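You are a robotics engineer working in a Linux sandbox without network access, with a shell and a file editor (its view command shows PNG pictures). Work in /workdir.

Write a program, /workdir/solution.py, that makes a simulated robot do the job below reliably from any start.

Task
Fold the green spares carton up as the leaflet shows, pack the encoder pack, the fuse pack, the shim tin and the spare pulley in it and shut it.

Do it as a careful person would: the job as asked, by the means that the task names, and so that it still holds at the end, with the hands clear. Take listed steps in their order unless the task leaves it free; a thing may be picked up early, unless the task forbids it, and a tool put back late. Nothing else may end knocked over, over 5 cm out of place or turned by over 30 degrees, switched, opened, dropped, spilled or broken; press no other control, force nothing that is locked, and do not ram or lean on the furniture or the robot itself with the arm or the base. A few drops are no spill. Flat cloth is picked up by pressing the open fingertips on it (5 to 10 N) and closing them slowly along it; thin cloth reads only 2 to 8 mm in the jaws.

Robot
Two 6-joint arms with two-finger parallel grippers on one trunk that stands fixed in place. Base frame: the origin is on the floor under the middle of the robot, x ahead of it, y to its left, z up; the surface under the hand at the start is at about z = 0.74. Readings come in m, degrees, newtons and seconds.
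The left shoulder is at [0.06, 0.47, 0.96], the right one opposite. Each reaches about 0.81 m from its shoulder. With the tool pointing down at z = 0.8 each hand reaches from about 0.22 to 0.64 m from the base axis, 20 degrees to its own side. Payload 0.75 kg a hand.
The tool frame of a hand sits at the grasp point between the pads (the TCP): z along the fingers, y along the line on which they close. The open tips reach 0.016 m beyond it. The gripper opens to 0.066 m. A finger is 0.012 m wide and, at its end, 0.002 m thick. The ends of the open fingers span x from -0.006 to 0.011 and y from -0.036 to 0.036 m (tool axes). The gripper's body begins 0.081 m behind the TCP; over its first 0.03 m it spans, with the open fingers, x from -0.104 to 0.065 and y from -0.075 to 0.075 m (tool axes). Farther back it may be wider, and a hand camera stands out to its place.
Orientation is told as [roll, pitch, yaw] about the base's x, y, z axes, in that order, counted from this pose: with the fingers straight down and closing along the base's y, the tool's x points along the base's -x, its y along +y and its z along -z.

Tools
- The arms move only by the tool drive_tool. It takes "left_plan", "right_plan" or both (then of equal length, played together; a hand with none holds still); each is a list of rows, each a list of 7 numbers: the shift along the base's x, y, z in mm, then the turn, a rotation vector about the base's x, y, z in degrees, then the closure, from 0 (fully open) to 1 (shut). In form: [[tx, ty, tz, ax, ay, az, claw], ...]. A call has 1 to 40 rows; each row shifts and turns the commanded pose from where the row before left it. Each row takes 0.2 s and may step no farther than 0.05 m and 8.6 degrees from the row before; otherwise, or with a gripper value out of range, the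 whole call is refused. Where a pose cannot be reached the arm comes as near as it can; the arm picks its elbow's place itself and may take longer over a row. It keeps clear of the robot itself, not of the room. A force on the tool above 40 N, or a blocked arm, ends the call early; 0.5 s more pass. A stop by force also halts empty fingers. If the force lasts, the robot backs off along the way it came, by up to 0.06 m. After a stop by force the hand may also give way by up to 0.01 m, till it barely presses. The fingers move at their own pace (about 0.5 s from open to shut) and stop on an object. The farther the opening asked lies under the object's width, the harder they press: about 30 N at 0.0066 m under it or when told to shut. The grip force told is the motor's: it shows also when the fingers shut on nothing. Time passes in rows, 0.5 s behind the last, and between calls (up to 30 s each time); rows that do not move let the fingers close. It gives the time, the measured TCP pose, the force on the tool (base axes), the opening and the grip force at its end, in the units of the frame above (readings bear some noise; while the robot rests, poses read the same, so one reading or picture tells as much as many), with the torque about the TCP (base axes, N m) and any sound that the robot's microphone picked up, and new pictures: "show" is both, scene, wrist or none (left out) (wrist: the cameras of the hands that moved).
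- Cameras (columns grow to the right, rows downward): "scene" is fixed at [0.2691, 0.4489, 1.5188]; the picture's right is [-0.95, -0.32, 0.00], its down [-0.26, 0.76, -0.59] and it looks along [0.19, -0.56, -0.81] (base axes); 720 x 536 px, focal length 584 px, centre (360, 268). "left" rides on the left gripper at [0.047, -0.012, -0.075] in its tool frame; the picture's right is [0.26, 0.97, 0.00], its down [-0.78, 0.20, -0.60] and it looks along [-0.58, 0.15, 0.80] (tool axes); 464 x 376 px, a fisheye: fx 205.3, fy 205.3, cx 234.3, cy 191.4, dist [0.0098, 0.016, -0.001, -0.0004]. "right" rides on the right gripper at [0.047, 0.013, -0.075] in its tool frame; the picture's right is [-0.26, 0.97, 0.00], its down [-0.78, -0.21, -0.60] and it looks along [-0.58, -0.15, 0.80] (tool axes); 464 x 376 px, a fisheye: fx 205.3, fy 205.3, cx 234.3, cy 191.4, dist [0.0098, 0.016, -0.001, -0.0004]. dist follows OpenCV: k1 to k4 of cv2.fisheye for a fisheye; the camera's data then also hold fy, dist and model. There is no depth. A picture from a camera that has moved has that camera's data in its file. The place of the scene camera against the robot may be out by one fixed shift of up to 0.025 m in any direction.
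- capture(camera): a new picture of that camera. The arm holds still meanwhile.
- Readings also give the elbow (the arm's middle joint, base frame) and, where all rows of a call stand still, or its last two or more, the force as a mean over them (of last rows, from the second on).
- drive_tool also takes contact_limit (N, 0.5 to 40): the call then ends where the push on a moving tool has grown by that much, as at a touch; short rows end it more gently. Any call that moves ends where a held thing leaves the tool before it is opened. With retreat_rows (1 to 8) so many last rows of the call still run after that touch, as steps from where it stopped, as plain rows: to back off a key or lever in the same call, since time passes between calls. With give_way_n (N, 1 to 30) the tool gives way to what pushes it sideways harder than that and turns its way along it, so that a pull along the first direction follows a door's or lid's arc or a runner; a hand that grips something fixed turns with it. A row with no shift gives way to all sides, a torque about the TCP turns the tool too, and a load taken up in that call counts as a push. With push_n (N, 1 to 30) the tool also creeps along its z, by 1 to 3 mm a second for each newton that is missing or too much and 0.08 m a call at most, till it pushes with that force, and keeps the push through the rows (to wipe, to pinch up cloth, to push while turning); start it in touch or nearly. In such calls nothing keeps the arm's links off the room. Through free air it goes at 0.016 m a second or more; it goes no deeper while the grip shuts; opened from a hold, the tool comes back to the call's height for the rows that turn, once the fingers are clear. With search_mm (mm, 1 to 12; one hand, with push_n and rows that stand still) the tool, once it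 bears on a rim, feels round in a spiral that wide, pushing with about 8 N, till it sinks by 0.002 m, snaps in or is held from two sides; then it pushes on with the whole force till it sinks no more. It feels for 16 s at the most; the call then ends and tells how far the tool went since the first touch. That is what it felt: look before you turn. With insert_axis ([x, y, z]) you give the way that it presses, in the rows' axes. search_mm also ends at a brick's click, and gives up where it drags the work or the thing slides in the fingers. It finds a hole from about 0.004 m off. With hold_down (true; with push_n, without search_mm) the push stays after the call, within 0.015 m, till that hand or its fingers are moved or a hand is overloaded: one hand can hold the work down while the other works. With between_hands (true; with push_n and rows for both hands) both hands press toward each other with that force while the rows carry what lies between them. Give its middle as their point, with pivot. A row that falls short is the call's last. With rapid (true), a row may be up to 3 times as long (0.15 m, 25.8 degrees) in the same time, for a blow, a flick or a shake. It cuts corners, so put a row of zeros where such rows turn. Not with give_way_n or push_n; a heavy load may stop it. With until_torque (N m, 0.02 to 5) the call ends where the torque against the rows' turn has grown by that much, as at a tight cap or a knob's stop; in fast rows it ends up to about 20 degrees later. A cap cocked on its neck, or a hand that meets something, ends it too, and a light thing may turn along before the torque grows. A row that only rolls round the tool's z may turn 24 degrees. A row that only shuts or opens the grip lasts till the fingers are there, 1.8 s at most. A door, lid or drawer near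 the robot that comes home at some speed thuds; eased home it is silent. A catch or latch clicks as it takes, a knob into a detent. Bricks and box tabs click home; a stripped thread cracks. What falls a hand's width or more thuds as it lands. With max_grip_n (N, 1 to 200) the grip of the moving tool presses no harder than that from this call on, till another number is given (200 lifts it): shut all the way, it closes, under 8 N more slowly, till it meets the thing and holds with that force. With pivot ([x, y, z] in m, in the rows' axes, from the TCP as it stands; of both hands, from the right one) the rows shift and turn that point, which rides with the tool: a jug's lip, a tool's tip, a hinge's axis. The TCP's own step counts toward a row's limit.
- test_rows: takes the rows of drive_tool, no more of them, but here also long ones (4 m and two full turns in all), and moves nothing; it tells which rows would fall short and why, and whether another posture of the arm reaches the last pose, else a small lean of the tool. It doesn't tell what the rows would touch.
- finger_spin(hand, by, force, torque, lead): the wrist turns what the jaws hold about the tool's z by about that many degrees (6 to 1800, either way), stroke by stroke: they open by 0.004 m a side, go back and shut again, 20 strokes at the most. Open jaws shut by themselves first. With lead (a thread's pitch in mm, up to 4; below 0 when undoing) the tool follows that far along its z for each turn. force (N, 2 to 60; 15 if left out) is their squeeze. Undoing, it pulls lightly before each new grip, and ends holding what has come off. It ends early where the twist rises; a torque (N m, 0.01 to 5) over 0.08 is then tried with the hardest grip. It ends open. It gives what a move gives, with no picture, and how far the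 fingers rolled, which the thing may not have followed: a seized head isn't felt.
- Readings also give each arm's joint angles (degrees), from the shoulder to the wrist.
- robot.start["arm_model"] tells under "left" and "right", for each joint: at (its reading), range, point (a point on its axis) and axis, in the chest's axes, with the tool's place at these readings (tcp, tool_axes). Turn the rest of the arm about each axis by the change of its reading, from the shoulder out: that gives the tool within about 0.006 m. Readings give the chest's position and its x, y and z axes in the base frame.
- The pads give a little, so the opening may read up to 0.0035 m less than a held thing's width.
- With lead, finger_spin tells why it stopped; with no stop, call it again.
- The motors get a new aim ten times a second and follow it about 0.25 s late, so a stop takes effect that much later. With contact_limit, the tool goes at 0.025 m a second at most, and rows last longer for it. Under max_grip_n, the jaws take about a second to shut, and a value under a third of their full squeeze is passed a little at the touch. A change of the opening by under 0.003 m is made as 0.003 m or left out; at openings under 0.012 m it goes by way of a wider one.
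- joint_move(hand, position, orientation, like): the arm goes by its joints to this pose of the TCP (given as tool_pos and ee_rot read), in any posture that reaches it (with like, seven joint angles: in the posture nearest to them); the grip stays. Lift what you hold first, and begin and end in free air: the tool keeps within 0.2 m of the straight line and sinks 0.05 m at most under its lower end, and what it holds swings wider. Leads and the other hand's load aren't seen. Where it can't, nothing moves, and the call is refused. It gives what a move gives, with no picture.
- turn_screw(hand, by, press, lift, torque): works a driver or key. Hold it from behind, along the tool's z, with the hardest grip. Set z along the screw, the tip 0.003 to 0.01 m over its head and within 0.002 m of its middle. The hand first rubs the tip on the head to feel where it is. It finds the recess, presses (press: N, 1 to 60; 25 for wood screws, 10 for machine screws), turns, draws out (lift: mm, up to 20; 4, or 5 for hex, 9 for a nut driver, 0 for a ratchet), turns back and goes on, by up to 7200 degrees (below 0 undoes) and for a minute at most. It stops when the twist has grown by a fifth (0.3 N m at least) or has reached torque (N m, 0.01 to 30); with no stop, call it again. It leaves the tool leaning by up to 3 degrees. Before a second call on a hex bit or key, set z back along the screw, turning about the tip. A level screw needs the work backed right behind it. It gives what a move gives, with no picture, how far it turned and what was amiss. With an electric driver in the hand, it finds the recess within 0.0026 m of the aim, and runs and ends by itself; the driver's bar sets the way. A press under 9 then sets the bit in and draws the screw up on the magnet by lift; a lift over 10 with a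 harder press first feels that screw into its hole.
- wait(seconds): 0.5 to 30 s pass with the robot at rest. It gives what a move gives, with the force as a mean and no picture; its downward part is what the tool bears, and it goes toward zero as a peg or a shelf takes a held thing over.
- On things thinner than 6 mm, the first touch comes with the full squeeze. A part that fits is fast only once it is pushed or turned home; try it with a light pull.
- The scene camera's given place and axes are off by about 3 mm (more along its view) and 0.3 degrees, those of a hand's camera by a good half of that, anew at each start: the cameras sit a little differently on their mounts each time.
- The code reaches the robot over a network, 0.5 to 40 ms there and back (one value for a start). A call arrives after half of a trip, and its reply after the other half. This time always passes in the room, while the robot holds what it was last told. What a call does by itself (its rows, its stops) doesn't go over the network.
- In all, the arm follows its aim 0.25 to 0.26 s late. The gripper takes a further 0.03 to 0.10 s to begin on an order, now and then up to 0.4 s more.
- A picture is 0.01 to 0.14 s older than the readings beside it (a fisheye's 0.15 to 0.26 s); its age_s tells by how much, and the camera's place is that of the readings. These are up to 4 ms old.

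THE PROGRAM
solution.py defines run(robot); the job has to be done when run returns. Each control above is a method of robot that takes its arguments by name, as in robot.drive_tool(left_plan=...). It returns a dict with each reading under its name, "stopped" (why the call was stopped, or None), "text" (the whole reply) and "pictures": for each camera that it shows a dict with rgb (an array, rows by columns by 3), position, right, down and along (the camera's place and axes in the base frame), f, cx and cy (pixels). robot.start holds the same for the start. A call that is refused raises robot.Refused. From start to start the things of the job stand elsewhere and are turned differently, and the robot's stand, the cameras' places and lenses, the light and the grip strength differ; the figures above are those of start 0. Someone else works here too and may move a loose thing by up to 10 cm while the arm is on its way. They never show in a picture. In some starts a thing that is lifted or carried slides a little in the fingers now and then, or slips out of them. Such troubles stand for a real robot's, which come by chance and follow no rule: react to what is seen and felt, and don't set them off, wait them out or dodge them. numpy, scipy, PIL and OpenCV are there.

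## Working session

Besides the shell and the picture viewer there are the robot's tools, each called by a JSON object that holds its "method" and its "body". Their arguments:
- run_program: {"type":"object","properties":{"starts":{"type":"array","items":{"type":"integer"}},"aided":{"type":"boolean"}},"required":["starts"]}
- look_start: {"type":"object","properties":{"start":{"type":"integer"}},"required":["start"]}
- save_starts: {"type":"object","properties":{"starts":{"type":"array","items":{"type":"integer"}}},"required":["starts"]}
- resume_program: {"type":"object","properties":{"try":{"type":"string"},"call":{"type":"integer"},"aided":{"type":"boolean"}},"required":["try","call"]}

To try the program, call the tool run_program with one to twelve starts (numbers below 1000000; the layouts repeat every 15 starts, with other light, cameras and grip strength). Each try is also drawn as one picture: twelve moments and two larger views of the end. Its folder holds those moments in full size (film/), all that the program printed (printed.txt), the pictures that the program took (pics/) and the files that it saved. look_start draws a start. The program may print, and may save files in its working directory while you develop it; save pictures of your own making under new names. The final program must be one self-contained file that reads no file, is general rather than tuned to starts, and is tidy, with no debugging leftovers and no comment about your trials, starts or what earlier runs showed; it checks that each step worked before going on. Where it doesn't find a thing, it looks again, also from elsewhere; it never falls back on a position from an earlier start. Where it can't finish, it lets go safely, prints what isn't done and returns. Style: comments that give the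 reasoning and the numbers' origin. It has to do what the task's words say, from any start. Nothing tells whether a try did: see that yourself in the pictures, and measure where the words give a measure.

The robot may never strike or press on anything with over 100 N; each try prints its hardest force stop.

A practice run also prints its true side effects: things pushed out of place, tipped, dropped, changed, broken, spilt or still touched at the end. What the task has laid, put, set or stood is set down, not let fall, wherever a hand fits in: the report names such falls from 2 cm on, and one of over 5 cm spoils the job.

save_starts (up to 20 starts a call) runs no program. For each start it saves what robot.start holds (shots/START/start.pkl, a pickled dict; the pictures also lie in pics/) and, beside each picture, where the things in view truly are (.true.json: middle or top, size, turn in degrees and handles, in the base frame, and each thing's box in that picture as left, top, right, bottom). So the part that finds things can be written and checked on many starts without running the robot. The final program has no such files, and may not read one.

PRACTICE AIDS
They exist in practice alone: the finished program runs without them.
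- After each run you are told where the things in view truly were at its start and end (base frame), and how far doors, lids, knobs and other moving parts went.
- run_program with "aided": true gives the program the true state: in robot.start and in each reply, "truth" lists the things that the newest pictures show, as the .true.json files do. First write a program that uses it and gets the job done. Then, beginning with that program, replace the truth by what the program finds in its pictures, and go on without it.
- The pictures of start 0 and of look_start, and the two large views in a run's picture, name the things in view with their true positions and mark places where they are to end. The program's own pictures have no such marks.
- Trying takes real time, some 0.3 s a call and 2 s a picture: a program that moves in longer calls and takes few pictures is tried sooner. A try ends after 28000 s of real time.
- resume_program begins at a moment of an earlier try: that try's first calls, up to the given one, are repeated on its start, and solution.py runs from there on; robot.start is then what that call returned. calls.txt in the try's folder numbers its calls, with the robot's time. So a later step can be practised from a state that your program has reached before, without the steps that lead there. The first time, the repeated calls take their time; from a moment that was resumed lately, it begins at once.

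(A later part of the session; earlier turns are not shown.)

```bash
cd /workdir; cat src/b_vision.py; cat src/z_debug.py; cat dev/x3.py dev/m.sh dev/o.sh dev/rl.py dev/dry.py
```

```text
# ---------------------------------------------------------------- seeing the carton

def project(cam, points):
    """Pixels of base-frame points in a wrist camera (OpenCV's fisheye model)."""
    x, y, z = np.moveaxis((points - cam['at']) @ cam['axes'], -1, 0)
    r = np.hypot(x, y) + 1e-9
    t = np.arctan2(r, z)
    t2, k = np.minimum(t * t, 3), cam['dist']
    s = t * (1 + t2 * (k[0] + t2 * (k[1] + t2 * (k[2] + t2 * k[3])))) / r
    return np.stack([x * s * cam['f'] + cam['cx'], y * s * cam['fy'] + cam['cy']], -1)


def sample(image, pixels):
    """An image's values at any array of pixels; 0 outside it."""
    flat = pixels.reshape(-1, 2).astype('f4')
    grid = np.resize(flat, (len(flat) // 1000 + 1, 1000, 2))
    out = cv2.remap(image, grid, None, cv2.INTER_LINEAR)
    return out.reshape(-1, *image.shape[2:])[:len(flat)].reshape(*pixels.shape[:-1], *image.shape[2:])


def square(size):
    return np.ones((size, size), 'u1')


class View:
    """A wrist picture. `fix` is the shift and turn (about the TCP) from where the hand is
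    read to where it truly is; `trust` is how far off that may be."""

    def __init__(self, picture, tcp, mount=0, fix=(0,) * 6, trust=(5, 5, 5, 3, 3, 3)):
        self.picture, self.tcp, self.mount = picture, tcp, mount
        self.guess, self.fix, self.trust = V(*fix), V(*fix), V(*trust)
        self.rgb = cv2.GaussianBlur(picture['rgb'].astype('f4'), (0, 0), 0.8)
        r, g, b = cv2.split(self.rgb)
        self.bright = r + g + b
        # The table has more red than green and the card more green than red, in any light.
        self.contrast = g - r
        green = self.contrast / (self.bright + 30)
        level = np.median(green[green > 0.06]) if (green > 0.06).sum() > 200 else 0.15
        self.green = green / np.float32(level)
        # The arms are dark and colourless; what they cover tells nothing.
        self.warm = (r - b) / (self.bright + 30)
        self.dark = ((self.green < 0.35) & (self.warm < 0.13)
                     & (self.bright < 0.55 * np.percentile(self.bright, 80))).astype('u1')
        covered = cv2.dilate(cv2.morphologyEx(self.dark, cv2.MORPH_OPEN, square(5)), square(7))
        self.free = np.pad(1 - covered[3:-3, 3:-3], 3).astype('f4')

    def camera(self):
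        p, R = self.picture, turn(self.fix[3:])
        at = self.tcp + self.fix[:3] + R @ (p['position'] * 1000 + self.mount - self.tcp)
        return dict(p, at=at, axes=R @ np.c_[p['right'], p['down'], p['along']])


def cast(R, t, eye, points):
    """How far along each ray from the eye to a point (1 = at it) the first panel lies."""
    nearest = np.full(len(points), np.inf)
    for i in range(len(NAMES)):
        e, d = R[i].T @ (eye - t[i]), (points - eye) @ R[i]
        for face in (0, CARD):
            s = (face - e[2]) / (d[:, 2] + 1e-9)
            hit = (s > 0) & (s < nearest) & (panel_at(e[:2] + s[:, None] * d[:, :2]) == i)
            nearest[hit] = s[hit]
    return nearest


Edges = namedtuple('Edges', 'flat panel pixel normal weight')


def visible_edges(carton, view, panels=range(len(NAMES))):
    """The edge points that should show in a view as green against something else."""
    (R, t), cam = carton.panels(), view.camera()
    eye, k = cam['at'], np.isin(EDGE_PANEL, panels)
    i = EDGE_PANEL[k]
    upper = (np.sum(R[:, :, 2] * (eye - t), 1) > CARD / 2)[i]  # the face turned to the eye
    flat = np.c_[EDGE_AT[k], CARD * upper]
    P = np.einsum('nij,nj->ni', R[i], flat) + t[i]
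    out = np.einsum('nij,nj->ni', R[i], EDGE_OUT[k])
    face = R[i][:, :, 2] * np.where(upper, 1, -1)[:, None]
    along, pixel = np.cross(out, face), project(cam, P)
    tangent = project(cam, P + along) - pixel
    length = norm(tangent) + 1e-9
    normal = tangent[:, ::-1] * [1, -1] / length[:, None]
    breadth = np.sum((pixel - project(cam, P - out)) * normal, 1)
    normal *= np.sign(breadth)[:, None]
    cut_shows = np.sum((project(cam, P - CARD * face) - pixel) * normal, 1) > 1  # it is brown
    distance = norm(P - eye)
    scale = distance / cam['f']
    past = np.cross(along, P - eye)
    past *= (np.sign(np.sum(past * out, 1)) / norm(past) * (1.5 * scale + 0.5))[:, None]
    ok = (((1 - cast(R, t, eye, P - 1.2 * out)) * distance < 2) & (abs(breadth) * scale > 0.12)
          & (np.isinf(cast(R, t, eye, P + past)) | cut_shows) & (sample(view.free, pixel) > 0.99))
    return Edges(flat[ok], i[ok], pixel[ok], normal[ok], np.minimum(1.5 * length[ok], 1))


def profile(view, edges, reach):
    """Across each edge point, every half pixel: how surely (0 to 1) and how sharply the
    green ends there, and the offsets."""
    offsets = np.arange(-reach - 2, reach + 2.01, 0.5)
    line = edges.pixel[:, None] + edges.normal[:, None] * offsets[:, None]
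    green, contrast = sample(view.green, line), sample(view.contrast, line)
    drop = green[:, :-8] - green[:, 8:]
    ok = (green[:, :-8] > 0.5) & (sample(view.free, line)[:, 4:-4] > 0.99)
    sharp = (contrast[:, 2:-6] - contrast[:, 6:-2]) * ok * (drop > 0.3)
    return np.clip(1.5 * drop, 0, 1) * ok, sharp, offsets[4:-4]


def support(carton, view):
    """Weight of the edge points that should show, and of those that do."""
    edges = visible_edges(carton, view)
    return edges.weight.sum(), edges.weight @ profile(view, edges, 2)[0].max(1)


def peaks(values, offsets):
    """Place of each row's highest value, between the samples, and that value."""
    k = values.argmax(1).clip(1, len(offsets) - 2)
    a, b, c = (values[np.arange(len(k)), k + j] for j in (-1, 0, 1))
    inside = values.argmax(1) == k
    step = np.clip(0.5 * (a - c) / np.minimum(a - 2 * b + c, -1e-3), -0.5, 0.5)
    return offsets[k] + step * (offsets[1] - offsets[0]), b * inside


def solve(misses, x, guess, trust, weight, reach):
    """Robust least squares on misses(x), in pixels, with a prior on x."""
    r = misses(x)
    J = np.stack([(r - misses(x + 0.01 * d)) / 0.01 for d in np.eye(len(x))], 1)
    for power in (1, 1, 2, 2):
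        w = weight / (1 + (r / (0.3 * reach)) ** 2) ** power / (2 * max(1, reach / 4) ** 2)
        H = J.T @ (J * w[:, None]) + np.diag(trust ** -2.)
        x = x + np.linalg.solve(H, J.T @ (w * r) - (x - guess) / trust ** 2)
        r = misses(x)
    return x


def fit(carton, view, guess, pose_trust, angle_trust, reaches, leave_out=()):
    """Moves the carton's pose, the given creases and the view's fix till the edges match."""
    names = list(angle_trust)
    panels = [i for i in range(len(NAMES)) if i not in leave_out]
    x = np.r_[carton.pose, view.fix, [carton.angles[n] for n in names]]
    x0 = np.r_[guess.pose, view.guess, [guess.angles[n] for n in names]]
    trust = np.r_[pose_trust, view.trust, list(angle_trust.values())]
    for reach in reaches:
        edges = visible_edges(carton, view, panels)
        _, sharp, offsets = profile(view, edges, reach)
        shift, height = peaks(sharp * np.exp(-0.5 * (offsets / (reach + 1)) ** 2 * (reach > 4)), offsets)
        found = edges.pixel + edges.normal * shift[:, None]

        def misses(x):
            carton.pose, view.fix = x[:3], x[3:9]
            carton.angles.update(zip(names, x[9:]))
            R, t = carton.panels()
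            P = np.einsum('nij,nj->ni', R[edges.panel], edges.flat) + t[edges.panel]
            return np.sum((found - project(view.camera(), P)) * edges.normal, 1)

        x = solve(misses, x, x0, trust, edges.weight * (height > 4), reach)


def draw(carton, view):
    """Where the model has green in a view: on the panels, but not on their brown cut edges."""
    (R, t), cam = carton.panels(), view.camera()
    image = np.zeros(view.green.shape, 'u1')

    def pixels(points):
        return np.round(project(cam, points) * 8).astype('i4')

    for i, outline in enumerate(OUTLINES):
        for face in (0, CARD):
            cv2.fillPoly(image, [pixels((outline + face * UP) @ R[i].T + t[i])], 1, shift=3)
    middle = np.einsum('nij,nj->ni', R[EDGE_PANEL], np.c_[EDGE_AT, 0 * EDGE_PANEL + CARD / 2]) + t[EDGE_PANEL]
    out, face = np.einsum('nij,nj->ni', R[EDGE_PANEL], EDGE_OUT), R[EDGE_PANEL, :, 2]
    shows = ((np.sum(out * (cam['at'] - middle), 1) > 0.3 * norm(cam['at'] - middle))
             & (cast(R, t, cam['at'], middle + out) > 1))
    corners = [middle + 1.5 * a * np.cross(out, face) + 1.2 * b * face for a, b in ((1, 1), (1, -1), (-1, -1), (-1, 1))]
    for patch in pixels(np.stack(corners, 1)[shows]):
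        cv2.fillConvexPoly(image, patch, 0, shift=3)
    return image


def scan(carton, view, name, low, high):
    """Sets a crease to the angle between low and high that the picture bears out best. It
    leaves the expected angle only for more than a pixel of evidence to the degree."""
    trial, seen = carton.copy(), (2 * view.green.clip(0, 1) - 1) * view.free

    def score(angle):
        trial.angles[name] = angle
        return np.sum(draw(trial, view) * seen) - abs(angle - carton.angles[name])

    rough = max(np.arange(low, high + 0.1, 2.5), key=score)
    carton.angles[name] = max(rough + V(-1, 0, 1), key=score)


def search(carton, views, spans):
    """Coarse search for the carton within spans (x, y, yaw) of its pose: seen from where
    the cameras are, its panels have to be green and a band of table round it must not be."""
    folded = placed(carton.angles)
    grid = np.mgrid[-176:260:14, -147:148:14].reshape(2, -1).T.astype(float)
    on = np.array([folded[NAMES[i]][0] @ V(*p, CARD) + folded[NAMES[i]][1]
                   for p, i in zip(grid, panel_at(grid)) if i >= 0])
    gap = norm(grid[:, None] - on[:, :2]).min(1)
    off = np.c_[grid, 0 * gap][(gap > 12) & (gap < 32)]
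    points, sign = np.r_[on, off], np.r_[np.ones(len(on)), -np.ones(len(off))]
    images = [(cv2.GaussianBlur((2 * v.green.clip(0, 1) - 1) * v.free, (0, 0), 2), v.camera())
              for v in views]
    for steps in ((12, 12, 6), (3, 3, 2)):
        xs, ys, yaws = (c + np.arange(-s, s + 1, d) for c, s, d in zip(carton.pose, spans, steps))
        places = np.stack(np.meshgrid(xs, ys, [TABLE]), -1).reshape(-1, 1, 3)
        scores = np.array([sum(sample(image, project(cam, places + points @ rz(yaw).T)) @ sign
                               for image, cam in images) for yaw in yaws])
        i, j = np.unravel_index(scores.argmax(), scores.shape)
        carton.pose, spans = V(*places[j, 0, :2], yaws[i]), steps


def locate(carton, view, pose_trust, unsure=()):
    """The carton as a view shows it, starting from what is known, or None if the picture does
    not bear it out. `unsure` gives the range of each crease that may have changed."""
    found, guess = carton.copy(), carton.copy()
    view.fix = view.guess.copy()
    skipped = [i for name in unsure for i in family(name)]
    bent = {n: 2.5 for n in CREASES if abs(found.angles[n]) > 1 and NAMES.index(n) not in skipped}
    fit(found, view, guess, pose_trust, bent, (20, 14, 9, 6, 4, 3, 2), skipped)
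    if unsure:
        for name in unsure:
            scan(found, view, name, *unsure[name])
            guess.angles[name] = found.angles[name]
        bent = {n: 2.5 for n in CREASES if abs(found.angles[n]) > 1}
        fit(found, view, guess, pose_trust, bent, (5, 3, 2))
    expected, seen = support(found, view)
    view.match = seen / (expected + 15)
    return found if view.match > 0.5 else None


# The fingers' outline near the tips, measured in wrist pictures: for each straight edge its
# start (y from the jaw), its direction, a way out of the finger and the stretch used.
FINGER_LINES = [
    ((-1.44, 0, 16), (-0.305, 0.07, -1), (-1, 0, 0), range(3, 36, 2)),
    ((8.21, 2, 16), (0.206, 0.412, -1), (1, 1, 0), range(3, 36, 2)),
    ((0, 0, 15.35), (1, 0, 0), (0, 0, 1), range(7)),
]


def finger_edges(width):
    rows = [np.array([V(*start) + V(0, width / 2, 0) + s * V(*along), along, out]) * [1, side, 1]
            for side in (1, -1) for start, along, out, stretch in FINGER_LINES for s in stretch]
    return np.moveaxis(rows, 1, 0)


def mount_error(view, R, width):
    """How far (tool axes) a wrist camera sits from its given place, by its own fingertips."""
    cam = view.camera()
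    at, along, out = (a @ R.T for a in finger_edges(width))
    at, x = at + view.tcp, np.zeros(3)
    for reach in (10, 6, 3, 2):
        pixel = project(cam, at - R @ x)
        normal = (project(cam, at - R @ x + along) - pixel)[:, ::-1] * [1, -1]
        normal *= (np.sign(np.sum((project(cam, at - R @ x + out) - pixel) * normal, 1)) / norm(normal))[:, None]
        offsets = np.arange(-reach - 1, reach + 1.01, 0.5)
        bright = sample(view.bright, pixel[:, None] + normal[:, None] * offsets[:, None])
        shift, height = peaks(bright[:, 4:] - bright[:, :-4], offsets[2:-2])
        found = pixel + normal * shift[:, None]
        x = solve(lambda x: np.sum((found - project(cam, at - R @ x)) * normal, 1),
                  x, np.zeros(3), np.full(3, 2.), height > 25, reach)
    return x


# ================================================================ DEV ONLY
import pickle, glob, time, traceback
from scipy.spatial import cKDTree
np.set_printoptions(precision=1, suppress=True, linewidth=250)
OUT, PICS, TRUTH, NEW, CALLS = [], [], {}, set(), [0]
def log(*a): OUT.append(' '.join(str(x) for x in a))
def fmt(a): return '(' + ','.join(f'{x:.0f}' for x in a) + ')'
def fm1(a): return '(' + ','.join(f'{x:.1f}' for x in a) + ')'
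def short(n): return ''.join(w[0] for w in n.split())
TN = {'ls':'left side','rs':'right side','lfe':'left front ear','rfe':'right front ear','lbe':'left back ear','rbe':'right back ear','fw':'front wall','wt':'wall top','iw':'inner wall','bw':'back wall','l':'lid','llw':'left wing','rlw':'right wing','lf':'tuck'}
def true_carton():
    t = TRUTH.get('c')
    if not t: return None
    c = Carton((t['centre'][0]*1000, t['centre'][1]*1000, t['yaw']+90))
    for n, v in TRUTH.items():
        if n.startswith('c ') and 'moves' in v: c.angles[TN.get(short(n[2:]), 'tuck')] = v['now']
    return c
class Spy:
    def __init__(s, r): s.r = r; s.start = r.start; s.Refused = r.Refused; s.last = r.start; s.take(r.start)
    def take(s, r):
        if 'left_tool_pos' in r: s.last = r
        if r.get('pictures'): NEW.clear()
        for t in r.get('truth') or []:
            n = t['name'].replace('green spares carton', 'c'); TRUTH[n] = t; NEW.add(n)
        return r
    def __getattr__(s, n):
        def call(**k):
            CALLS[0] += 1; return s.take(getattr(s.r, n)(**k))
        return call
def box(x, y, z, d=8): return np.stack(np.meshgrid(*[np.linspace(a, b, int((b-a)/d)+2) for a, b in (x, y, z)]), -1).reshape(-1, 3)
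BODY = np.vstack([box((-15,25),(-75,75),(-105,-78),12), box((-105,-60),(-22,22),(-140,-90),14), box((-60,-15),(-15,15),(-135,-105),14), box((35,66),(-28,28),(-105,-72),12), box((-30,35),(-36,36),(-215,-105),18)])
def hand_points(w):
    return np.vstack([[(x, g*(w/2+y), 16-d) for d in np.arange(0,80,6) for x in np.linspace(-1.5-.305*d, 8.2+.206*d, 3) for y in (.07*d, 2+min(.412*d,30)) for g in (1,-1)], BODY])
_y, _x = np.nonzero(LABELS[::8, ::8] >= 0); CI = LABELS[::8, ::8][_y, _x]; CP = np.c_[_x*4.-180, _y*4.-150, np.full(len(_x), 1.5)]
def caller():
    st = [f for f in traceback.extract_stack()[:-1] if f.name not in ('move','glide','_move','_glide','caller','servo','_view','view','look','_look','steer','approach','check_fold','transfer','_servo')]
    return f'{st[-1].name}:{st[-1].lineno}'
_m, _v = Bot.move, Bot.view
def _move(s, near=(), far=(), step=25, swing=6, rest=0, **o):
    P = {a: a.path(w, step, swing) for a, w in ((s.near, near), (s.far, far)) if w}; worst = {}; n = max(map(len, P.values()))
    if s.carton: Rc, tc = s.carton.panels(); tree = cKDTree(np.einsum('nij,nj->ni', Rc[CI], CP) + tc[CI])
    for k in sorted(set(list(range(0, n, 2)) + [n-1])):
        W = []
        for a in s.arms:
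            if a in P: pt = P[a][min(k, len(P[a])-1)]; (p, R), w = a.as_read(*pt[:2]), pt[2]
            else: (p, R), w = a.pose, a.width
            G = hand_points(w); X = p + a.fix[:3] + G @ (turn(a.fix[3:]) @ R).T; W.append(X); b = G[:, 2] < -66
            if a in P:
                d = {'table': X[b, 2].min()-748, 'platform': np.maximum(X[:, 0]-175, X[:, 2]-832).min()}
                if s.carton: d['carton'] = tree.query(X[b], distance_upper_bound=15)[0].min()
                for m, x in d.items(): worst[a.name[0]+'-'+m] = min(worst.get(a.name[0]+'-'+m, 99), x)
        worst['hands'] = min(worst.get('hands', 99), cKDTree(W[0]).query(W[1], distance_upper_bound=20)[0].min()-5)
    bad = {m: round(x) for m, x in worst.items() if x < 8}; text = ''
    try: text = _m(s, near, far, step, swing, rest, **o); return text
    except Stopped as e: text = 'STOP ' + str(e); raise
    finally:
        r = s.robot.last; t = f"[{r['t']:.0f}] {caller()}"
        for a in P: t += f" {a.name[0].upper()}{fmt(a.at)} e{fm1(a.at-a.as_true(*a.goal)[0])} f{fmt(a.force)} F{fmt(a.frame.axes.T@np.array(r[a.name+'_force']))} w{a.opening:.0f}/{r[a.name+'_gripper_force']:.0f}"
        ex = [l[:80] for l in text.split('\n') if l and not l.startswith(('t:','left_','right_','chest','left joints allow','right joints allow','stops so'))]
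        log(t, *ex, f'!!NEAR {bad}' if bad else '')
def _view(s, arm):
    v = _v(s, arm)
    PICS.append(dict(tag=caller(), cam=arm.name, pic=v.picture, tcp=v.tcp, R=arm.pose[1], mount=v.mount, guess=v.guess, width=arm.opening, carton=s.carton and (s.carton.pose.copy(), dict(s.carton.angles)), truth=[TRUTH[n] for n in NEW if n in TRUTH], view=v))
    return v
Bot.move, Bot.view = _move, _view
def state(tag, est=None):
    c = true_carton()
    if c is None or 'c' not in NEW: log('   >>', tag, est and fmt(est.pose), est and ' '.join(f'{short(n)}={a:.0f}' for n, a in est.angles.items() if abs(a) > 1)); return
    log('   >>', tag, 'true', fmt(c.pose), 'est', est and fm1(est.pose-c.pose), f"tilt {TRUTH['c']['tilt']}" if TRUTH['c']['tilt'] else '',
        ' '.join(f'{k}={c.angles[n]:.0f}' + (f'~{est.angles[n]:.0f}' if est and abs(est.angles[n]-c.angles[n]) > 3.5 else '') for k, n in TN.items() if abs(c.angles[n]) > .6 or (est and abs(est.angles[n]) > 3.5)))
def snap(bot, cam='near', tag=''):
    name = {'near': bot.near.name, 'far': bot.far.name}.get(cam, cam); r = bot.robot.capture(camera=name)
    PICS.append(dict(tag=tag or caller(), cam=name, pic=r['pictures'][name], truth=r.get('truth'))); state(f'#{len(PICS)-1} {tag}')
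def mark(bot, name):
    bot.wait(0.5); st = {k: v for k, v in bot.__dict__.items() if k not in ('robot', 'arms', 'near', 'far')}
    arms = [{k: v for k, v in a.__dict__.items() if k != 'frame'} for a in bot.arms]; c = st.pop('carton'); st['table'] = st['table'].__dict__
    st['holder'] = bot.holder and {k: v for k, v in bot.holder.__dict__.items() if k != 'arm'}
    for d in arms: d['lag'] = d['lag'].__dict__
    pickle.dump((st, arms, c and (c.pose, c.angles), TRUTH, CALLS[0]), open(f'mark_{name}.pkl', 'wb')); log('MARK', name, 'call', CALLS[0], 't', bot.robot.last['t'])
def load(bot, run, name):
    st, arms, c, T, CALLS[0] = pickle.load(open(glob.glob(f'/workdir/runs/{run}' + '*' * (run[-1] != '/'))[0] + f'/mark_{name}.pkl', 'rb'))
    bot.table.__dict__.update(st.pop('table')); h = st.pop('holder')
    for a, d in zip(bot.arms, arms): a.lag.__dict__.update(d.pop('lag'))
    bot.__dict__.update(st); bot.carton = c and Carton(*c); TRUTH.update(T)
    for a, d in zip(bot.arms, arms): a.__dict__.update(d)
    bot.use(bot.side, bot.on_carton)
    if h: bot.holder = Holder(bot.far, h['press']); bot.holder.__dict__.update(h)
def run(robot):
    t0, c0 = time.time(), time.process_time(); bot = Bot(Spy(robot))
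    try: main(bot)
    except Trouble as e: log('FAIL', e, traceback.extract_tb(e.__traceback__)[-1].lineno)
    except Exception: log('CRASH', traceback.format_exc())
    finally:
        log(f"END t={bot.robot.last['t']:.0f} calls={CALLS[0]} pics={len(PICS)} real={time.time()-t0:.0f} cpu={time.process_time()-c0:.0f} from {time.strftime('%H:%M:%S', time.gmtime(t0))}")
        for p in PICS:
            v = p.pop('view', None); p['fix'] = v and v.fix
        pickle.dump(PICS, open('log.pkl', 'wb')); open('out.txt', 'w').write('\n'.join(OUT) + '\n')
_l = Bot.look
def _look(s, arm, moved=True, unsure=()):
    try: return _l(s, arm, moved, unsure)
    finally:
        v = PICS[-1]['view']; PICS[-1]['args'] = (moved, unsure); c = true_carton(); rel = ''
        if c is not None and 'c' in NEW:
            PICS[-1]['true'] = (c.pose.copy(), dict(c.angles))
        state(f"#{len(PICS)-1} {caller()} {arm.name[0]} m{getattr(v,'match',0):.2f} fix{fm1(v.fix)}", s.carton)
Bot.look = _look
def steps(bot, todo):
    for name, f in todo: f(); mark(bot, name)

SNAP = set()
_s = Bot.servo
def _servo(s, way, extra=(0, 0, 0), axes=(1, 1, 1), again=0, **o):
    who = caller().split(':')[0]
    if who not in SNAP: return _s(s, way, extra, axes, again, **o)
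    for to in way + way[-1:] * again: extra = _s(s, [to], extra, axes, 0, **o); snap(s, 'near', fmt(extra))
    return extra
Bot.servo = _servo
def resume(bot, todo):
    t = bot.robot.start['t']
    if t > 1:
        import re
        for f in sorted(glob.glob('/workdir/runs/*/out.txt'))[::-1]:
            m = [n for n, T in re.findall(r'MARK (\S+) call \d+ t (\S+)', open(f).read()) if abs(float(T) - t) < .06]
            if m and norm(pickle.load(open(f[:-7] + f'mark_{m[0]}.pkl', 'rb'))[1][0]['pose'][0] - bot.arms[0].pose[0]) < 1: break
        else: raise Exception('no mark')
        load(bot, f.split('/')[-2] + '/', m[0]); log('FROM', f, m[0]); todo = todo[[n for n, _ in todo].index(m[0]) + 1:]
    steps(bot, todo)
def begin(bot):
    survey(bot,ITEMS); bot.place=choose_place(bot.table); log('place',bot.place,bot.table.edge(),{k[:3]:fmt(v) for k,v in bot.table.items.items()}); state('survey',bot.carton)
    for n in ITEMS: lay_aside(bot,n); log('aside',n,fmt(bot.table.items[n]))

_w = Bot.wait
def _wait(s, t):
    r = _w(s, t)
    if t > 6 and 'dwell' in SNAP: snap(s, 'near', 'dwell')
    return r
Bot.wait = _wait
SNAP.update(['roll_inner_wall','dwell'])
def main(bot):
    resume(bot,[('aside',lambda:begin(bot)),('out',lambda:lay_out(bot)),
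      ('side1',lambda:(work_from(bot,-1),fold_side(bot))),('side2',lambda:(work_from(bot,1),fold_side(bot))),('ear1',lambda:fold_front_ear(bot)),
      ('ear2',lambda:(work_from(bot,-1),fold_front_ear(bot))),('front',lambda:raise_front_wall(bot)),('rolled',lambda:roll_inner_wall(bot)),('locked',lambda:press_tabs_home(bot))])
#!/bin/bash
# dev build: src + debug + main given as text or file
cd /workdir; cat src/[a-y]_*.py src/z_debug.py > solution.py; if [ -f "dev/$1" ]; then cat dev/$1 >> solution.py; else echo -e "def main(bot):\n    $1" >> solution.py; fi; python3 -m py_compile solution.py
#!/bin/bash
# o.sh RUNGLOB [regex] [from-regex]
cd /workdir; for d in $(ls -d runs/$1*); do echo "== $d"; sed -n "/${3:-.}/,\$p" $d/out.txt | grep -E "${2:-.}" | sed 's/ f(0,0,0)//g; s/-0\b\([,)]\)/0\1/g' | cut -c1-${W:-260}; done
# re-run a logged look: rl.py RUN idx [unsure expr] [angles expr]  -> /tmp/m.png with the model drawn
import sys,pickle,glob,time
src=''.join(open(f).read() for f in sorted(glob.glob('/workdir/src/[a-c]_*.py'))); exec(src)
np.set_printoptions(precision=1,suppress=True,linewidth=200)
def relook(run,i,unsure=None,angles={}):
    p=pickle.load(open(glob.glob(f'/workdir/runs/{run}*')[0]+'/log.pkl','rb'))[i]
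    v=View(p['pic'],p['tcp'],p['mount'],p['guess'],(3,3,3,1.5,1.5,1.5)); c=Carton(*p['carton']); c.angles.update(angles)
    moved,un=p.get('args',(True,())); un=un if unsure is None else unsure; t=time.time()
    f=locate(c,v,(6,6,3) if moved else (1,1,.5),un); tr=p.get('true')
    print(run,i,f'm{v.match:.2f} {time.time()-t:.1f}s',v.fix,f and f.pose-(tr[0] if tr else 0),f and {n:(round(f.angles[n]),tr and round(tr[1][n])) for n in un})
    im=p['pic']['rgb'].copy(); im=cv2.resize((255*(im/255)**.75).astype('u1'),None,fx=1.5,fy=1.5); d=cv2.resize(draw(f or c,v)*255,None,fx=1.5,fy=1.5)>127
    im[cv2.morphologyEx(d.astype('u1'),cv2.MORPH_GRADIENT,np.ones((2,2),'u1'))>0]=(255,0,255); return im
def show(ims,cols=2):
    ims=ims+[0*ims[0]]*(-len(ims)%cols); cv2.imwrite('/tmp/m.png',np.vstack([np.hstack(ims[i:i+cols]) for i in range(0,len(ims),cols)])[...,::-1])
if __name__=='__main__':
    show([eval('relook('+a+')') for a in sys.argv[1:]])
# prints the ways of a step without a robot (fingertip heights, joint limits)
import glob
exec(''.join(open(f).read() for f in sorted(glob.glob('/workdir/src/[a-y]_*.py'))))
np.set_printoptions(precision=1,suppress=True,linewidth=200)
```

```bash
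cd /workdir; cat src/c_items.py; cat dev/steps.py
```

```text
# ---------------------------------------------------------------- seeing the spares

# Length, width and height, measured in the pictures; what is as long as wide is round.
ITEMS = {'encoder pack': (54, 38, 18), 'fuse pack': (50, 34, 18),
         'shim tin': (40, 40, 18), 'spare pulley': (39, 39, 17)}

# The part of the table that the arms work on, as a map with a cell every CELL mm.
CELL = 1.5
MAP = np.moveaxis(np.mgrid[200:710:CELL, -460:460:CELL], 0, -1)


def cell(xy):
    k = np.round((np.asarray(xy)[..., :2] - MAP[0, 0]) / CELL).astype(int).clip(0, np.array(MAP.shape[:2]) - 1)
    return k[..., 0], k[..., 1]


def disc(diameter):
    return cv2.getStructuringElement(cv2.MORPH_ELLIPSE, (int(diameter / CELL) | 1,) * 2)


def colours(view):
    """Masks of each item's colour, of what is 'flat' (table or card) and of what is 'seen' (not
    behind an arm). Colours are taken against the table's, which takes out the camera's cast."""
    r, g, b = cv2.split(view.rgb)
    red, yellow = (r - g) / (view.bright + 15), (g - b) / (view.bright + 15)
    wood = (red > 0.02) & (red < 0.13) & (yellow > 0.04) & (yellow < 0.18)
    wood &= view.bright > 0.5 * np.percentile(view.bright, 80)
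    if wood.sum() < 500:
        raise Trouble('the table is not in view')
    red, yellow = red - np.median(red[wood]), yellow - np.median(yellow[wood])
    light = view.bright / np.median(view.bright[wood])
    card = (red < -0.12) & (yellow > -0.11) & (view.green > 0.5)
    dark = (light < 0.5) & (abs(red + 0.04) < 0.06) & (yellow > -0.16) & (yellow < -0.02) | (light < 0.15)
    _, parts, sizes, _ = cv2.connectedComponentsWithStats(cv2.morphologyEx(dark.astype('u1'), cv2.MORPH_OPEN, square(3)))
    arms = (parts > 0) & (sizes[parts, cv2.CC_STAT_AREA] > 12000)  # they join the dark rim
    seen = cv2.dilate(arms.astype('u1'), square(5)) == 0
    return {'encoder pack': (yellow < -0.16) & (red < -0.08),
            'fuse pack': (yellow > 0.09) & (abs(red) < 0.07),
            'shim tin': seen & (light > 0.45) & (yellow < -0.04) & (yellow > -0.15) & (red < -0.02) & ~card,
            'spare pulley': seen & dark,
            'flat': card | (abs(red) < 0.04) & (abs(yellow) < 0.05) & ~dark,
            'seen': seen}


def from_above(view, mask, z):
    """A mask laid on the map, as if all that it shows lay at height z over the table."""
    pixels = project(view.camera(), np.dstack([MAP, np.full(MAP.shape[:2], TABLE + z)]))
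    return (sample(mask.astype('f4'), pixels) > 0.5).astype('u1')


def match_outline(outline, size, eye, top):
    """Place and yaw of the block or drum whose outline, thrown from the eye on the plane of its
    top, is most like a convex outline; and how far they still differ (mm)."""
    length, width, height = size
    angles = np.arange(0, 360, 10)
    ways = np.c_[cosd(angles), sind(angles)]
    reach = (outline @ ways.T).max(0)
    shrink = (eye[2] - top) / (eye[2] - top + height)  # the foot is farther from the eye
    A, fits = np.c_[ways, np.ones(len(ways))], []
    for yaw in np.arange(0, 180, 2) if length > width else [0]:
        half = ((length * abs(cosd(angles - yaw)) + width * abs(sind(angles - yaw))) / 2
                if length > width else width / 2)
        x = np.r_[outline.mean(0), 0]
        for _ in range(3):
            rim = ways @ x[:2] + half
            miss = reach - x[2] - np.maximum(rim, shrink * rim + (1 - shrink) * ways @ eye[:2])
            x = x + np.linalg.lstsq(A, miss, rcond=None)[0]
        fits.append((np.hypot(miss.std(), x[2] / 2), x[0], x[1], yaw))
    misfit, *pose = min(fits)
    return V(*pose), misfit


def find_item(view, masks, name, near=None, within=np.inf, floor=0):
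    """x, y and yaw of an item, or None. Of the patches of its colour the best shaped counts."""
    size = ITEMS[name]
    patch = from_above(view, masks[name], floor + size[2])
    patch = cv2.morphologyEx(patch, cv2.MORPH_OPEN, square(2))
    patch = cv2.morphologyEx(patch, cv2.MORPH_CLOSE, disc(16 if name == 'shim tin' else 7))  # over the print
    best = (3., None)
    for contour in cv2.findContours(patch, cv2.RETR_EXTERNAL, cv2.CHAIN_APPROX_SIMPLE)[0]:
        hull = cv2.convexHull(contour)
        area = cv2.contourArea(hull)
        if 0.5 < area * CELL ** 2 / (size[0] * size[1]) < 2.2 and cv2.contourArea(contour) > 0.75 * area:
            pose, misfit = match_outline(MAP[hull[:, 0, 1], hull[:, 0, 0]], size, view.camera()['at'],
                                         TABLE + floor + size[2])
            if misfit < best[0] and (near is None or norm(pose[:2] - near[:2]) < within):
                best = misfit, pose
    view.misfit = best[0]
    return best[1]


def footprint(pose, size, grow=0):
    """Points round an item's foot."""
    length, width, _ = size
    a = np.arange(0, 360, 30)
    rim = np.c_[cosd(a), sind(a)]
    rim = (np.sign(rim) if length > width else rim) * (V(length, width) / 2 + grow)
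    return pose[:2] + rim @ rz(pose[2])[:2, :2].T


def paint(image, outline):
    rows, columns = cell(outline)
    cv2.fillPoly(image, [np.c_[columns, rows].astype('i4')], 1)


def room_round(taken):
    """Each cell's distance from the nearest one that is taken."""
    return cv2.distanceTransform((taken == 0).astype('u1'), cv2.DIST_L2, 5) * CELL


class Table:
    """Where the items lie and what else stands on the table."""

    def __init__(self):
        self.items, self.packed = {}, {}
        self.seen, self.flat = np.zeros((2, *MAP.shape[:2]), 'u1')

    def take_in(self, view, side):
        """Adds a view from above by the hand on that side. Returns the items it shows."""
        masks, shown = colours(view), []
        flat = masks['flat'].astype('u1')
        for name, size in ITEMS.items():
            pose = None if name in self.packed else find_item(view, masks, name)
            if pose is None:
                continue
            corners = [(*p, TABLE + z) for p in footprint(pose, size, 5) for z in (0, size[2])]
            cv2.fillConvexPoly(flat, cv2.convexHull(project(view.camera(), np.array(corners)).astype('i4')), 1)
            if side * pose[1] > 0 or name not in self.items:  # a hand judges best what it will pick up
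                self.items[name] = pose
            shown.append(name)
        self.seen |= from_above(view, masks['seen'], 0)
        self.flat |= from_above(view, flat & masks['seen'], 0)  # parallax hides a different strip each time
        return shown

    def standing(self):
        """What stands about, without the thin rim of the card."""
        return cv2.morphologyEx(self.seen & (1 - self.flat), cv2.MORPH_OPEN, disc(9))

    def taken(self, but):
        taken = self.standing()
        for name, pose in self.items.items():
            if name != but:
                paint(taken, footprint(pose, ITEMS[name]))
        return taken

    def edge(self):
        """x of the table's near edge."""
        middle = abs(MAP[0, :, 1]) < 330
        floor = self.standing()[:80, middle].sum(1) > 0.5 * self.seen[:80, middle].sum(1)
        return MAP[np.flatnonzero(np.r_[True, floor])[-1], 0, 0]

def V(*a): return np.array(a,float)
def arc(a,r,u=0,v0=91.5): return V(u,v0+r*cosd(a),1.5+r*sind(a))
def tan(a): return V(0,-sind(a),cosd(a))
def rad(a): return V(0,cosd(a),sind(a))
def radial(b,h):
    d=b.pose(h)[0]-SH[h]; d[2]=0; return np.diag([1,b.g,1])@b.RC.T@d/np.linalg.norm(d)
H=rx(30)@rz(-90); T=rx(-45); LOW=(2,33,16); MID=(2,0,16); Z=V(0,0,1)
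def hold(b,u,v,f=13,R=H,claw=0,cal=True):
    b.tip(far=MID)
    b.mv(far=[((u,v-10,85),R,claw)],free=True)
    b.mv(far=[((u,v,30),)],free=True)
    if cal: b.calib(b.Fh)
    b.mv(far=[((u,v,12),)],free=True)
    b.mv(far=[((u,v,3),None,None,(0,0,-7)),1],step=5); z=b.at(b.Fh)[2]
    b.mv(far=[((u,v,z),None,None,(0,0,-f))],step=5,tag='hold')
    b.held=(V(u,v,z),V(0,0,-f)); b.hat=b.at(b.Fh); b.J=np.zeros(3)
def unhold(b,up=85):
    p=b.at(b.Fh); b.held=None
    b.mv(far=[(p,),(p+9*Z,)],step=2); b.mv(far=[(p+V(0,-10,up-3),)])
def lever(b):
    N=b.N; b.tip(near=LOW); b.mv(near=[((0,150,80),T,0)],free=True); b.mv(near=[((0,146,22),)],free=True); b.calib(N); a=b.A[N]; keep=a.err,a.Rerr
    b.mv(near=[((0,146,22),rx(-5))],free=True); b.calib(N)
    hold(b,0,-104,cal=True); P=V(0,135.3,0)
    b.mv(near=[(P+[0,4,5],),(P+[0,4,-1],None,None,(0,0,-1))],step=5,tag='land')
    d=radial(b,N); b.mv(near=[(P,None,None,-6*rad(0)+1.2*d-[0,0,2]),1],step=4,tag='push')
    way=lambda a:(arc(a,226.8,0,-91.5),None,None,-6*rad(a)+1.2*d+tan(a))
    b.mv(near=[way(a) for a in (0,.5,1,2,3,5,8,12,16,20,24,28)],step=8,tag='up'); b.r.wait(seconds=4)
    b.mv(near=[way(a) for a in (24,20,16,12)],step=12,tag='down')
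    b.mv(near=[(way(12)[0],),(arc(12,245,0,-91.5),),((0,155,25),T)],step=12,tag='off'); a.err,a.Rerr=keep; b.mv(near=[((0,146,15),)],free=True); b.snap([N],'off')
    b.mv(near=[((0,140,5),),((0,123,4),)],step=8,tag='under')
    way=lambda a:(arc(a,214,0,-91.5),None,None,tan(a))
    b.mv(near=[way(a) for a in (10,20,30,36,42)],step=15,tag='up'); b.snap([N],'up'); b.r.wait(seconds=5)
    b.mv(near=[way(a) for a in (30,20,10)]+[((0,123,2),)],step=15,tag='down')
    unhold(b,60); b.snap([N],'free')
def fold_side(b,under):
    N=b.N; hold(b,0,-15,cal=under)
    if under:
        b.tip(near=LOW); b.mv(near=[((0,150,80),T,0)],free=True); b.mv(near=[((0,146,22),)],free=True); b.calib(N)
        b.mv(near=[((0,141,6),),((0,139,2),),((0,125,3),)],step=6,tag='under')
    b.mv(near=[(arc(a,32),None,None,5*tan(a)) for a in np.linspace(15,110,7)],step=10,tag='up')
    b.servo([(arc(a,31),None,None,5*tan(a)) for a in (120,128,130)],tag='fold'); b.snap([N],'fold')
    b.r.wait(seconds=12)
    b.mv(near=[(arc(a,33),) for a in np.arange(120,50,-15)]+[((0,120,30),),((0,125,80),)],step=10,tag=f'back'); b.snap([N],f'back')
def ear(b,e,phi=104,dwell=9,y0=0,ymax=95):
    """e=-1 front, +1 back"""
    N=b.N; w=28; c=1-w/66; b.tip(near=(1,w/2*cosd(y0),16)); r=42 if e<0 else 37
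    def way(f,F=0,off=0,z=12):
        al=V(e*cosd(f),-sind(f),0); t=V(-e*sind(f),-cosd(f),0); y=min(0.7*f,ymax)
        return (V(e*58.2,92.5,z)+r*al-t*(1.5+9*sind(f-y)+off),rz(y0-e*y),c,F*t)
    b.mv(near=[way(0,off=12,z=75)],free=True); b.mv(near=[way(0,off=12,z=55)],free=True); b.calib(N)
    b.mv(near=[way(0,off=12),way(0,1)],step=12,tag='down')
    b.mv(near=[way(f,2) for f in np.arange(10,phi-5,15)],step=10,turn=8,tag='sweep')
    b.servo([way(phi,2)]*2,tag='ear'); b.snap([N],'ear'); b.r.wait(seconds=dwell)
    b.mv(near=[way(f) for f in np.arange(phi-15,65,-15)]+[way(60,off=8),way(60,off=8,z=70)],step=12,turn=8,tag='back'); b.snap([N],'back')
def chk(b,n,lo):
    if b.ang(n)<lo: raise RuntimeError(n)
def away(b): b.mv(near=[((0,130,100),T,0)])
def part1(b):
    b.side(-1); lever(b); fold_side(b,False); chk(b,'rs',60); unhold(b)
    b.mv(far=[((0,-150,90),rx(45),0)])
    b.side(1); fold_side(b,True); b.mark('sides')
    part2(b)
def part2(b):
    ear(b,-1); away(b); unhold(b); b.mv(far=[((0,-130,100),rx(45),0)])
    b.side(-1); hold(b,10,-35); ear(b,-1); away(b); unhold(b); b.mv(far=[((0,-130,100),rx(45),0)]); b.snap(['scene']); b.mark('ears')
def roll_up(b,tip,R,d):
    """far hand pinches its side wall and rolls the carton up; the near finger goes to tip from direction d"""
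    N,Fh=b.N,b.Fh; b.tip(near=LOW,far=MID); s=b.ang('Fs')
    b.mv(near=[(tip+25*d+75*Z,R,0)],free=True); b.mv(near=[(tip+25*d+20*Z,)],free=True); b.calib(N)
    def grip(up,r=24,c=1):
        Q=ry(up/4.2); return (V(200,0,0)+Q@V(-235,-91.5-r*cosd(s),1.5+r*sind(s)),Q@rx(90-s+min(up/3,6)),c)
    b.mv(far=[grip(0,95,.5)],free=True); b.mv(far=[grip(0,60,.5)],free=True); b.calib(Fh)
    b.mv(far=[grip(0,c=.5),grip(0),3],step=15,tag='pinch')
    b.mv(far=[grip(28)],step=10,tag='lift'); b.snap([N],'lift')
    b.mv(near=[(tip+25*d+4*Z,),(tip,)],step=10,tag='under')
    b.mv(far=[grip(2),grip(2,c=.5),2,grip(0,80,.5)],step=12,tag='free'); b.snap([N],'free')
def front_up(b):
    N=b.N; R=rx(-48); roll_up(b,V(-140,72,4),R,V(0,1,0)); hold(b,60,-25,f=15)
    def way(a,F=4.5,r=72): return (V(-61.5-r*cosd(a)-1.5*sind(a)-12,72,1.5+r*sind(a)-1.5*cosd(a)-12),None,None,F*V(sind(a),0,cosd(a)))
    b.mv(near=[way(a) for a in (20,30,45,60)],step=10,tag='up'); b.snap([N],'up')
    b.servo([way(a) for a in (75,86,88)],tag='fw'); b.snap([N],'fw'); b.r.wait(seconds=9)
    b.mv(near=[way(a,0) for a in (80,65,50,42)]+[(way(42)[0]+V(0,35,20),)],step=12,tag='back'); b.snap([N,'scene'],'back')
def dirn(a): return V(-cosd(a),0,sind(a))
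def chain(a,wt,t,r,v): return V(-61.5,v,1.5)+43*dirn(a)+6.9*dirn(a+wt)+r*dirn(a+t)
def pair(A,B,F=(0,0,0),lean=0):
    """fingertips at A and B (tool y from A to B)"""
    y=np.array(B,float)-A; w=np.linalg.norm(y); y/=w; z=ry(lean)@Z; z=z-y*(y@z); z/=np.linalg.norm(z)
    return ((np.array(A,float)+B)/2,np.c_[np.cross(y,z),y,z],1-min(w,66)/66,np.array(F,float))
def hold_side(b,u=15,f=15):
    b.tip(far=(1,0,16)); way=lambda z,out,F=0:pair(V(u,out,z+8),V(u,-43,z),(0,0,-F),lean=12)
    b.mv(far=[way(85,-108.5)],free=True); b.mv(far=[way(50,-108.5)],free=True); b.calib(b.Fh)
    b.mv(far=[way(12,-108.5)],free=True); b.mv(far=[way(3,-108.5,7),1],step=5); z=b.at(b.Fh)[2]-4
    b.mv(far=[way(z,-108.5,f)],step=5,tag='hold'); w=way(z,-94,f); F=w[3]+V(0,1,0)
    b.mv(far=[w[:3]+(F,),2],step=3,tag='side'); b.snap([b.Fh],'side')
    b.held=(w[0],F); b.hat=b.at(b.Fh); b.J=np.zeros(3)
def unhold_side(b):
    p=b.at(b.Fh); b.held=None
    b.mv(far=[(p+V(0,-8,0),None,0),(p+V(0,-8,9),)],step=3); b.mv(far=[(p+V(0,-12,85),),(p+V(0,-70,100),)])
def roll_over(b,v=58):
    N=b.N; b.tip(near=(1,0,16)); a0=b.ang('fw')
    def rise(a,F,off=0):
        A=V(-61.5,v,1.5)+94.7*dirn(a)-V(9+off,0,16); return pair(A,A+V(8,46,-46),F*dirn(a+90))
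    def roll(t,F,out,dz,Fv=0,T=0,du=8):
        n=dirn(t); A=chain(90,min(t,88),t,29,v)+1.5*n-V(5*(t<90)+max(0,20-t)*.25-4*(t>90),0,0)
        return pair(A,V(A[0]+du,out,A[2]-dz),-F*n+T*dirn(90+t)-V(0,Fv,0))
    w=rise(a0,0,8); b.mv(near=[(w[0]+V(0,30,30),)+w[1:]],free=True); b.calib(N); b.mv(near=[w],free=True)
    b.mv(near=[rise(a,4*(a-a0)/(90-a0)) for a in np.linspace(a0,85,4)],step=12,tag='rise')
    I=b.servo([rise(90,5),roll(5,7,104,46),roll(18,8,104,45),roll(30,9,102,44)],tag='roll'); b.snap([N],'roll')
    I=b.servo([roll(35,9,93,42,2),roll(50,9,93,37,2)],I,mask=(1,0,1),tag='roll'); b.snap([N],'roll')
    I=b.servo([roll(65,9,93,30,2),roll(80,9,93,22,2,du=3),roll(92,11,93,17,2,du=0)],I,mask=(1,0,1),tag='roll'); b.snap([N],'roll')
    I=b.servo([roll(105,12,93,12,2,2,du=0),roll(118,12,93,8,2,4,du=0)],I,mask=(1,0,1),tag='roll'); b.snap([N,b.Fh],'roll')
    b.mark('hooked'); pinch(b,I,v)
def pinch(b,I,v):
    N=b.N
    def at(t,yaw,w,F,T,r=35):
        n=dirn(t); A=chain(90,95,t,r,v)+1.5*n; return pair(A,A+w*V(-sind(yaw),cosd(yaw),0),-F*n+T*dirn(90+t))
    I=b.servo([at(120,y,w,6,3) for y,w in ((10,50),(30,56),(50,58),(70,58),(90,48))],I*[1,0,1],tag='turn',step=12); b.snap([N],'turn')
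    def down(z,w,F): return (V(-63+w/2,v,z),rz(90),1-w/66,V(4,0,-F))
    I=b.servo([down(*k) for k in ((26,40,7),(20,38,8),(14,38,8),(9,38,6),(5,38,3),(5,38,2))],I*[0,0,1],mask=(0,0,1),tag='down'); b.snap([N],'down'); b.mark('down'); shut(b,I,v)
def shut(b,I,v):
    N=b.N; R=rz(90); p=b.at(N); p=V(p[0]-14,v,5)
    b.mv(near=[(p,R,1,V(0,0,0)+I),4],tag='shut',max_grip_n=200); b.snap([N],'shut')
    p=b.at(b.Fh); b.held=None; b.mv(far=[(p+V(0,-8,0),None,0),(p+V(0,-8,9),)],step=3); b.mv(far=[(p+V(0,-12,85),)]); b.snap([N],'loose'); b.frame()
    b.tip(far=(2,0,16)); Q=rx(20); b.mv(far=[((-56,-60,75),Q,1)],free=True); b.calib(b.Fh); b.mv(far=[((-56,-60,55),Q,1)],free=True,tag='above')
    for F in (5,12,20,28):
        b.mv(far=[((-56,-60,46),Q,1,(0,0,-F)),1],tag='press'); b.snap([N],'press')
    b.mv(near=[(None,R,.7),3],tag='open'); b.snap([N],'open')
    b.mv(far=[((-56,-60,46),),((-56,-80,100),)],tag='off')
    b.mv(near=[(b.at(N)+80*Z,)],tag='open'); b.snap([N,'scene'],'open')
def part3(b):
    b.side(1); front_up(b); b.mark('front'); chk(b,'fw',45); part4(b)
def part4(b):
    unhold(b,60); hold_side(b); b.mark('held'); roll_over(b); b.mark('locked')
def pframe(n,**a):
    R,t=frames({**{k:0. for k in NAMES[1:]},**a}); return R[IDX[n]],t[IDX[n]]
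_d=np.arange(0,70,1.5)
def finger(g): return np.array([(x,g*y,d) for d in _d for x in (-7-.275*d,0,5+.275*d) for y in (.07*d,2+min(.424*d,30))])
def contact(n,u,v,R,gs,over=(),**a):
    """fingertip place whose finger(s) just touch the outer face of panel n, tip over (u,v)"""
    Q,t=pframe(n,**a); P=np.vstack([finger(g) for g in gs])@R.T@Q+[u,v,0]
    k=np.round((P[:,:2]+[180,150])*2).clip(0,[899,599]).astype(int); m=np.isin(LAB[k[:,1],k[:,0]],[IDX[x] for x in (n,)+tuple(over)])
    return Q@V(u,v,-P[m,2].max())+t,Q[:,2]
def back_ear(b,phi=125):
    N=b.N; b.tip(near=(1,0,16)); R=rx(-15)
    def way(f,F=0,off=0,up=0):
        p,n=contact('lbe',58.2+34,91.5+27,R,(1,-1),ls=90,lbe=f); return (p-off*n+up*Z,R,1,F*n)
    b.mv(near=[way(0,off=10,up=60)],free=True); b.calib(N); b.mv(near=[way(0,off=10),way(0,1)],step=12,tag='down')
    b.mv(near=[way(f,1.5) for f in np.arange(10,phi-5,15)],step=10,tag='sweep')
    b.servo([way(phi,1.5)]*2,tag='ear'); b.snap([N],'ear'); b.r.wait(seconds=9)
    b.mv(near=[way(f) for f in np.arange(phi-15,65,-15)]+[way(65,off=5),way(65,off=5,up=60)],step=12,tag='back'); b.snap([N],'back')
def park(b,near=True,far=True):
    b.mv(near=near and [((0,150,130),T,0)],far=far and [((0,-150,130),rx(45),0)],step=40,turn=8)
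def carry(b,x=295):
    N,Fh=b.N,b.Fh; b.tip(near=LOW,far=(1,0,16)); R=rx(15)@rz(-90); du=x-b.C[0]
    b.mv(far=[((-58,-10,90),R,.45)],free=True); b.calib(Fh); b.mv(far=[((-58,-10,20),),(None,None,1),3],tag='pinch')
    b.mv(far=[((-58,-10,45),ry(-5)@R),((-58+du,-10,45),)],step=10,tag='carry'); b.snap([Fh],'carry')
    tip=V(232+du,58,4); b.mv(near=[(tip+V(0,50,80),rx(-48),0),(tip+V(0,45,10),)],free=True); b.mv(near=[(tip+V(0,40,0),),(tip,)],step=10,tag='under'); b.snap([N],'under')
    b.mv(far=[((-58+du,-10,20),R),(None,None,.45),3,((-58+du,-20,90),)],step=10,tag='down'); b.snap([N],'down'); b.frame()
def lid_up(b,top,u=232,v=58):
    N=b.N; R=rx(-48); b.tip(near=(1,33,16)); n='tf' if u>218 else 'l'
    def way(a,F): p,d=contact(n,u,v,R,(1,),bw=a); return (p,R,0,F*d/(u-61.5)*1000)
    b.mv(near=[way(a,.3) for a in np.arange(10,top-3,8)],step=12,tag='up'); b.servo([way(top,.3)]*2,tag='up'); b.snap([N],'up'); b.r.wait(seconds=9)
    b.mv(near=[way(a,0) for a in np.arange(top-8,.45*top,-8)],step=12,tag='down'); b.snap([N],'down'); return way
def pin(b,u=165,v=-35,f=13,R=H):
    a=b.ang('bw'); b.tip(far=MID); Q,t=pframe('l',bw=a); P=Q@V(u,v,3)+t; Ra=ry(-a)@R
    b.mv(far=[(P+V(0,-10,75),Ra,0)],free=True); b.mv(far=[(P+V(0,0,25),)],free=True); b.calib(b.Fh)
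    b.mv(far=[(pframe('l',bw=x)[0]@V(u,v,3)+pframe('l',bw=x)[1],ry(-x)@R,0,(0,0,-1)) for x in np.linspace(a,2,4)],step=8)
    b.mv(far=[((u,v,3),R,None,(0,0,-7)),1],step=5); z=b.at(b.Fh)[2]
    b.mv(far=[((u,v,z),None,None,(0,0,-f))],step=5,tag='pin'); b.held=(V(u,v,z),V(0,0,-f)); b.hat=b.at(b.Fh); b.J=np.zeros(3)
def unpin(b):
    p=b.at(b.Fh); b.held=None; b.mv(far=[(p,),(p+V(-1,0,15),),(p+V(-6,0,45),)],step=5); b.mv(far=[(p+V(-10,-10,120),)])
def fold_flap(b,n,u,v,R,M,r,top=130):
    N=b.N; b.tip(near=(1,33,16))
    def way(a,m): p,d=contact(n,u,v,R,(1,),**{n:a}); p[2]=max(p[2],2); return (p,R,0,m*d/r*1000)
    b.mv(near=[way(a,M) for a in np.arange(25,top-15,14)],step=10,tag='up')
    b.servo([way(a,M) for a in (top-12,top-3,top)],tag='fold'); b.snap([N],'fold'); b.r.wait(seconds=10)
    b.mv(near=[way(a,0) for a in np.arange(top-12,60,-14)],step=10,tag='back'); p=b.at(N); b.mv(near=[(p+V(0,25,20),),(p+V(0,60,70),)]); b.snap([N],'back')
def wing(b):
    N=b.N; b.tip(near=(1,33,16)); b.mv(near=[((172,150,80),T,0),((172,140,15),)],free=True); b.calib(N); b.mv(near=[((172,135,3),),((172,110,3),)],step=10,tag='under')
    pin(b); fold_flap(b,'llw',172,87.3+27,T,.15,27); unpin(b)
def part5(b):
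    b.side(1); b.frame(); b.mv(far=[((0,-100,110),)]); hold(b,0,-35); back_ear(b); unhold(b); park(b)
    b.side(-1); hold(b,0,-35); back_ear(b); unhold(b); park(b); b.mark('backears'); part6(b)
def part6(b):
    b.side(1); carry(b); hold(b,0,-35); lid_up(b,28); unhold(b); b.mark('floats'); part7(b)
def part7(b):
    b.tip(near=(1,33,16)); b.mv(near=[((243,58,20),),((243,58,2),)],step=12,tag='under'); pin(b); fold_flap(b,'tf',244,58,rx(-48),.25,26); unpin(b); b.mark('tuck')
    wing(b); park(b); b.side(-1); wing(b); park(b); b.snap(['scene']); b.mark('wings')
```

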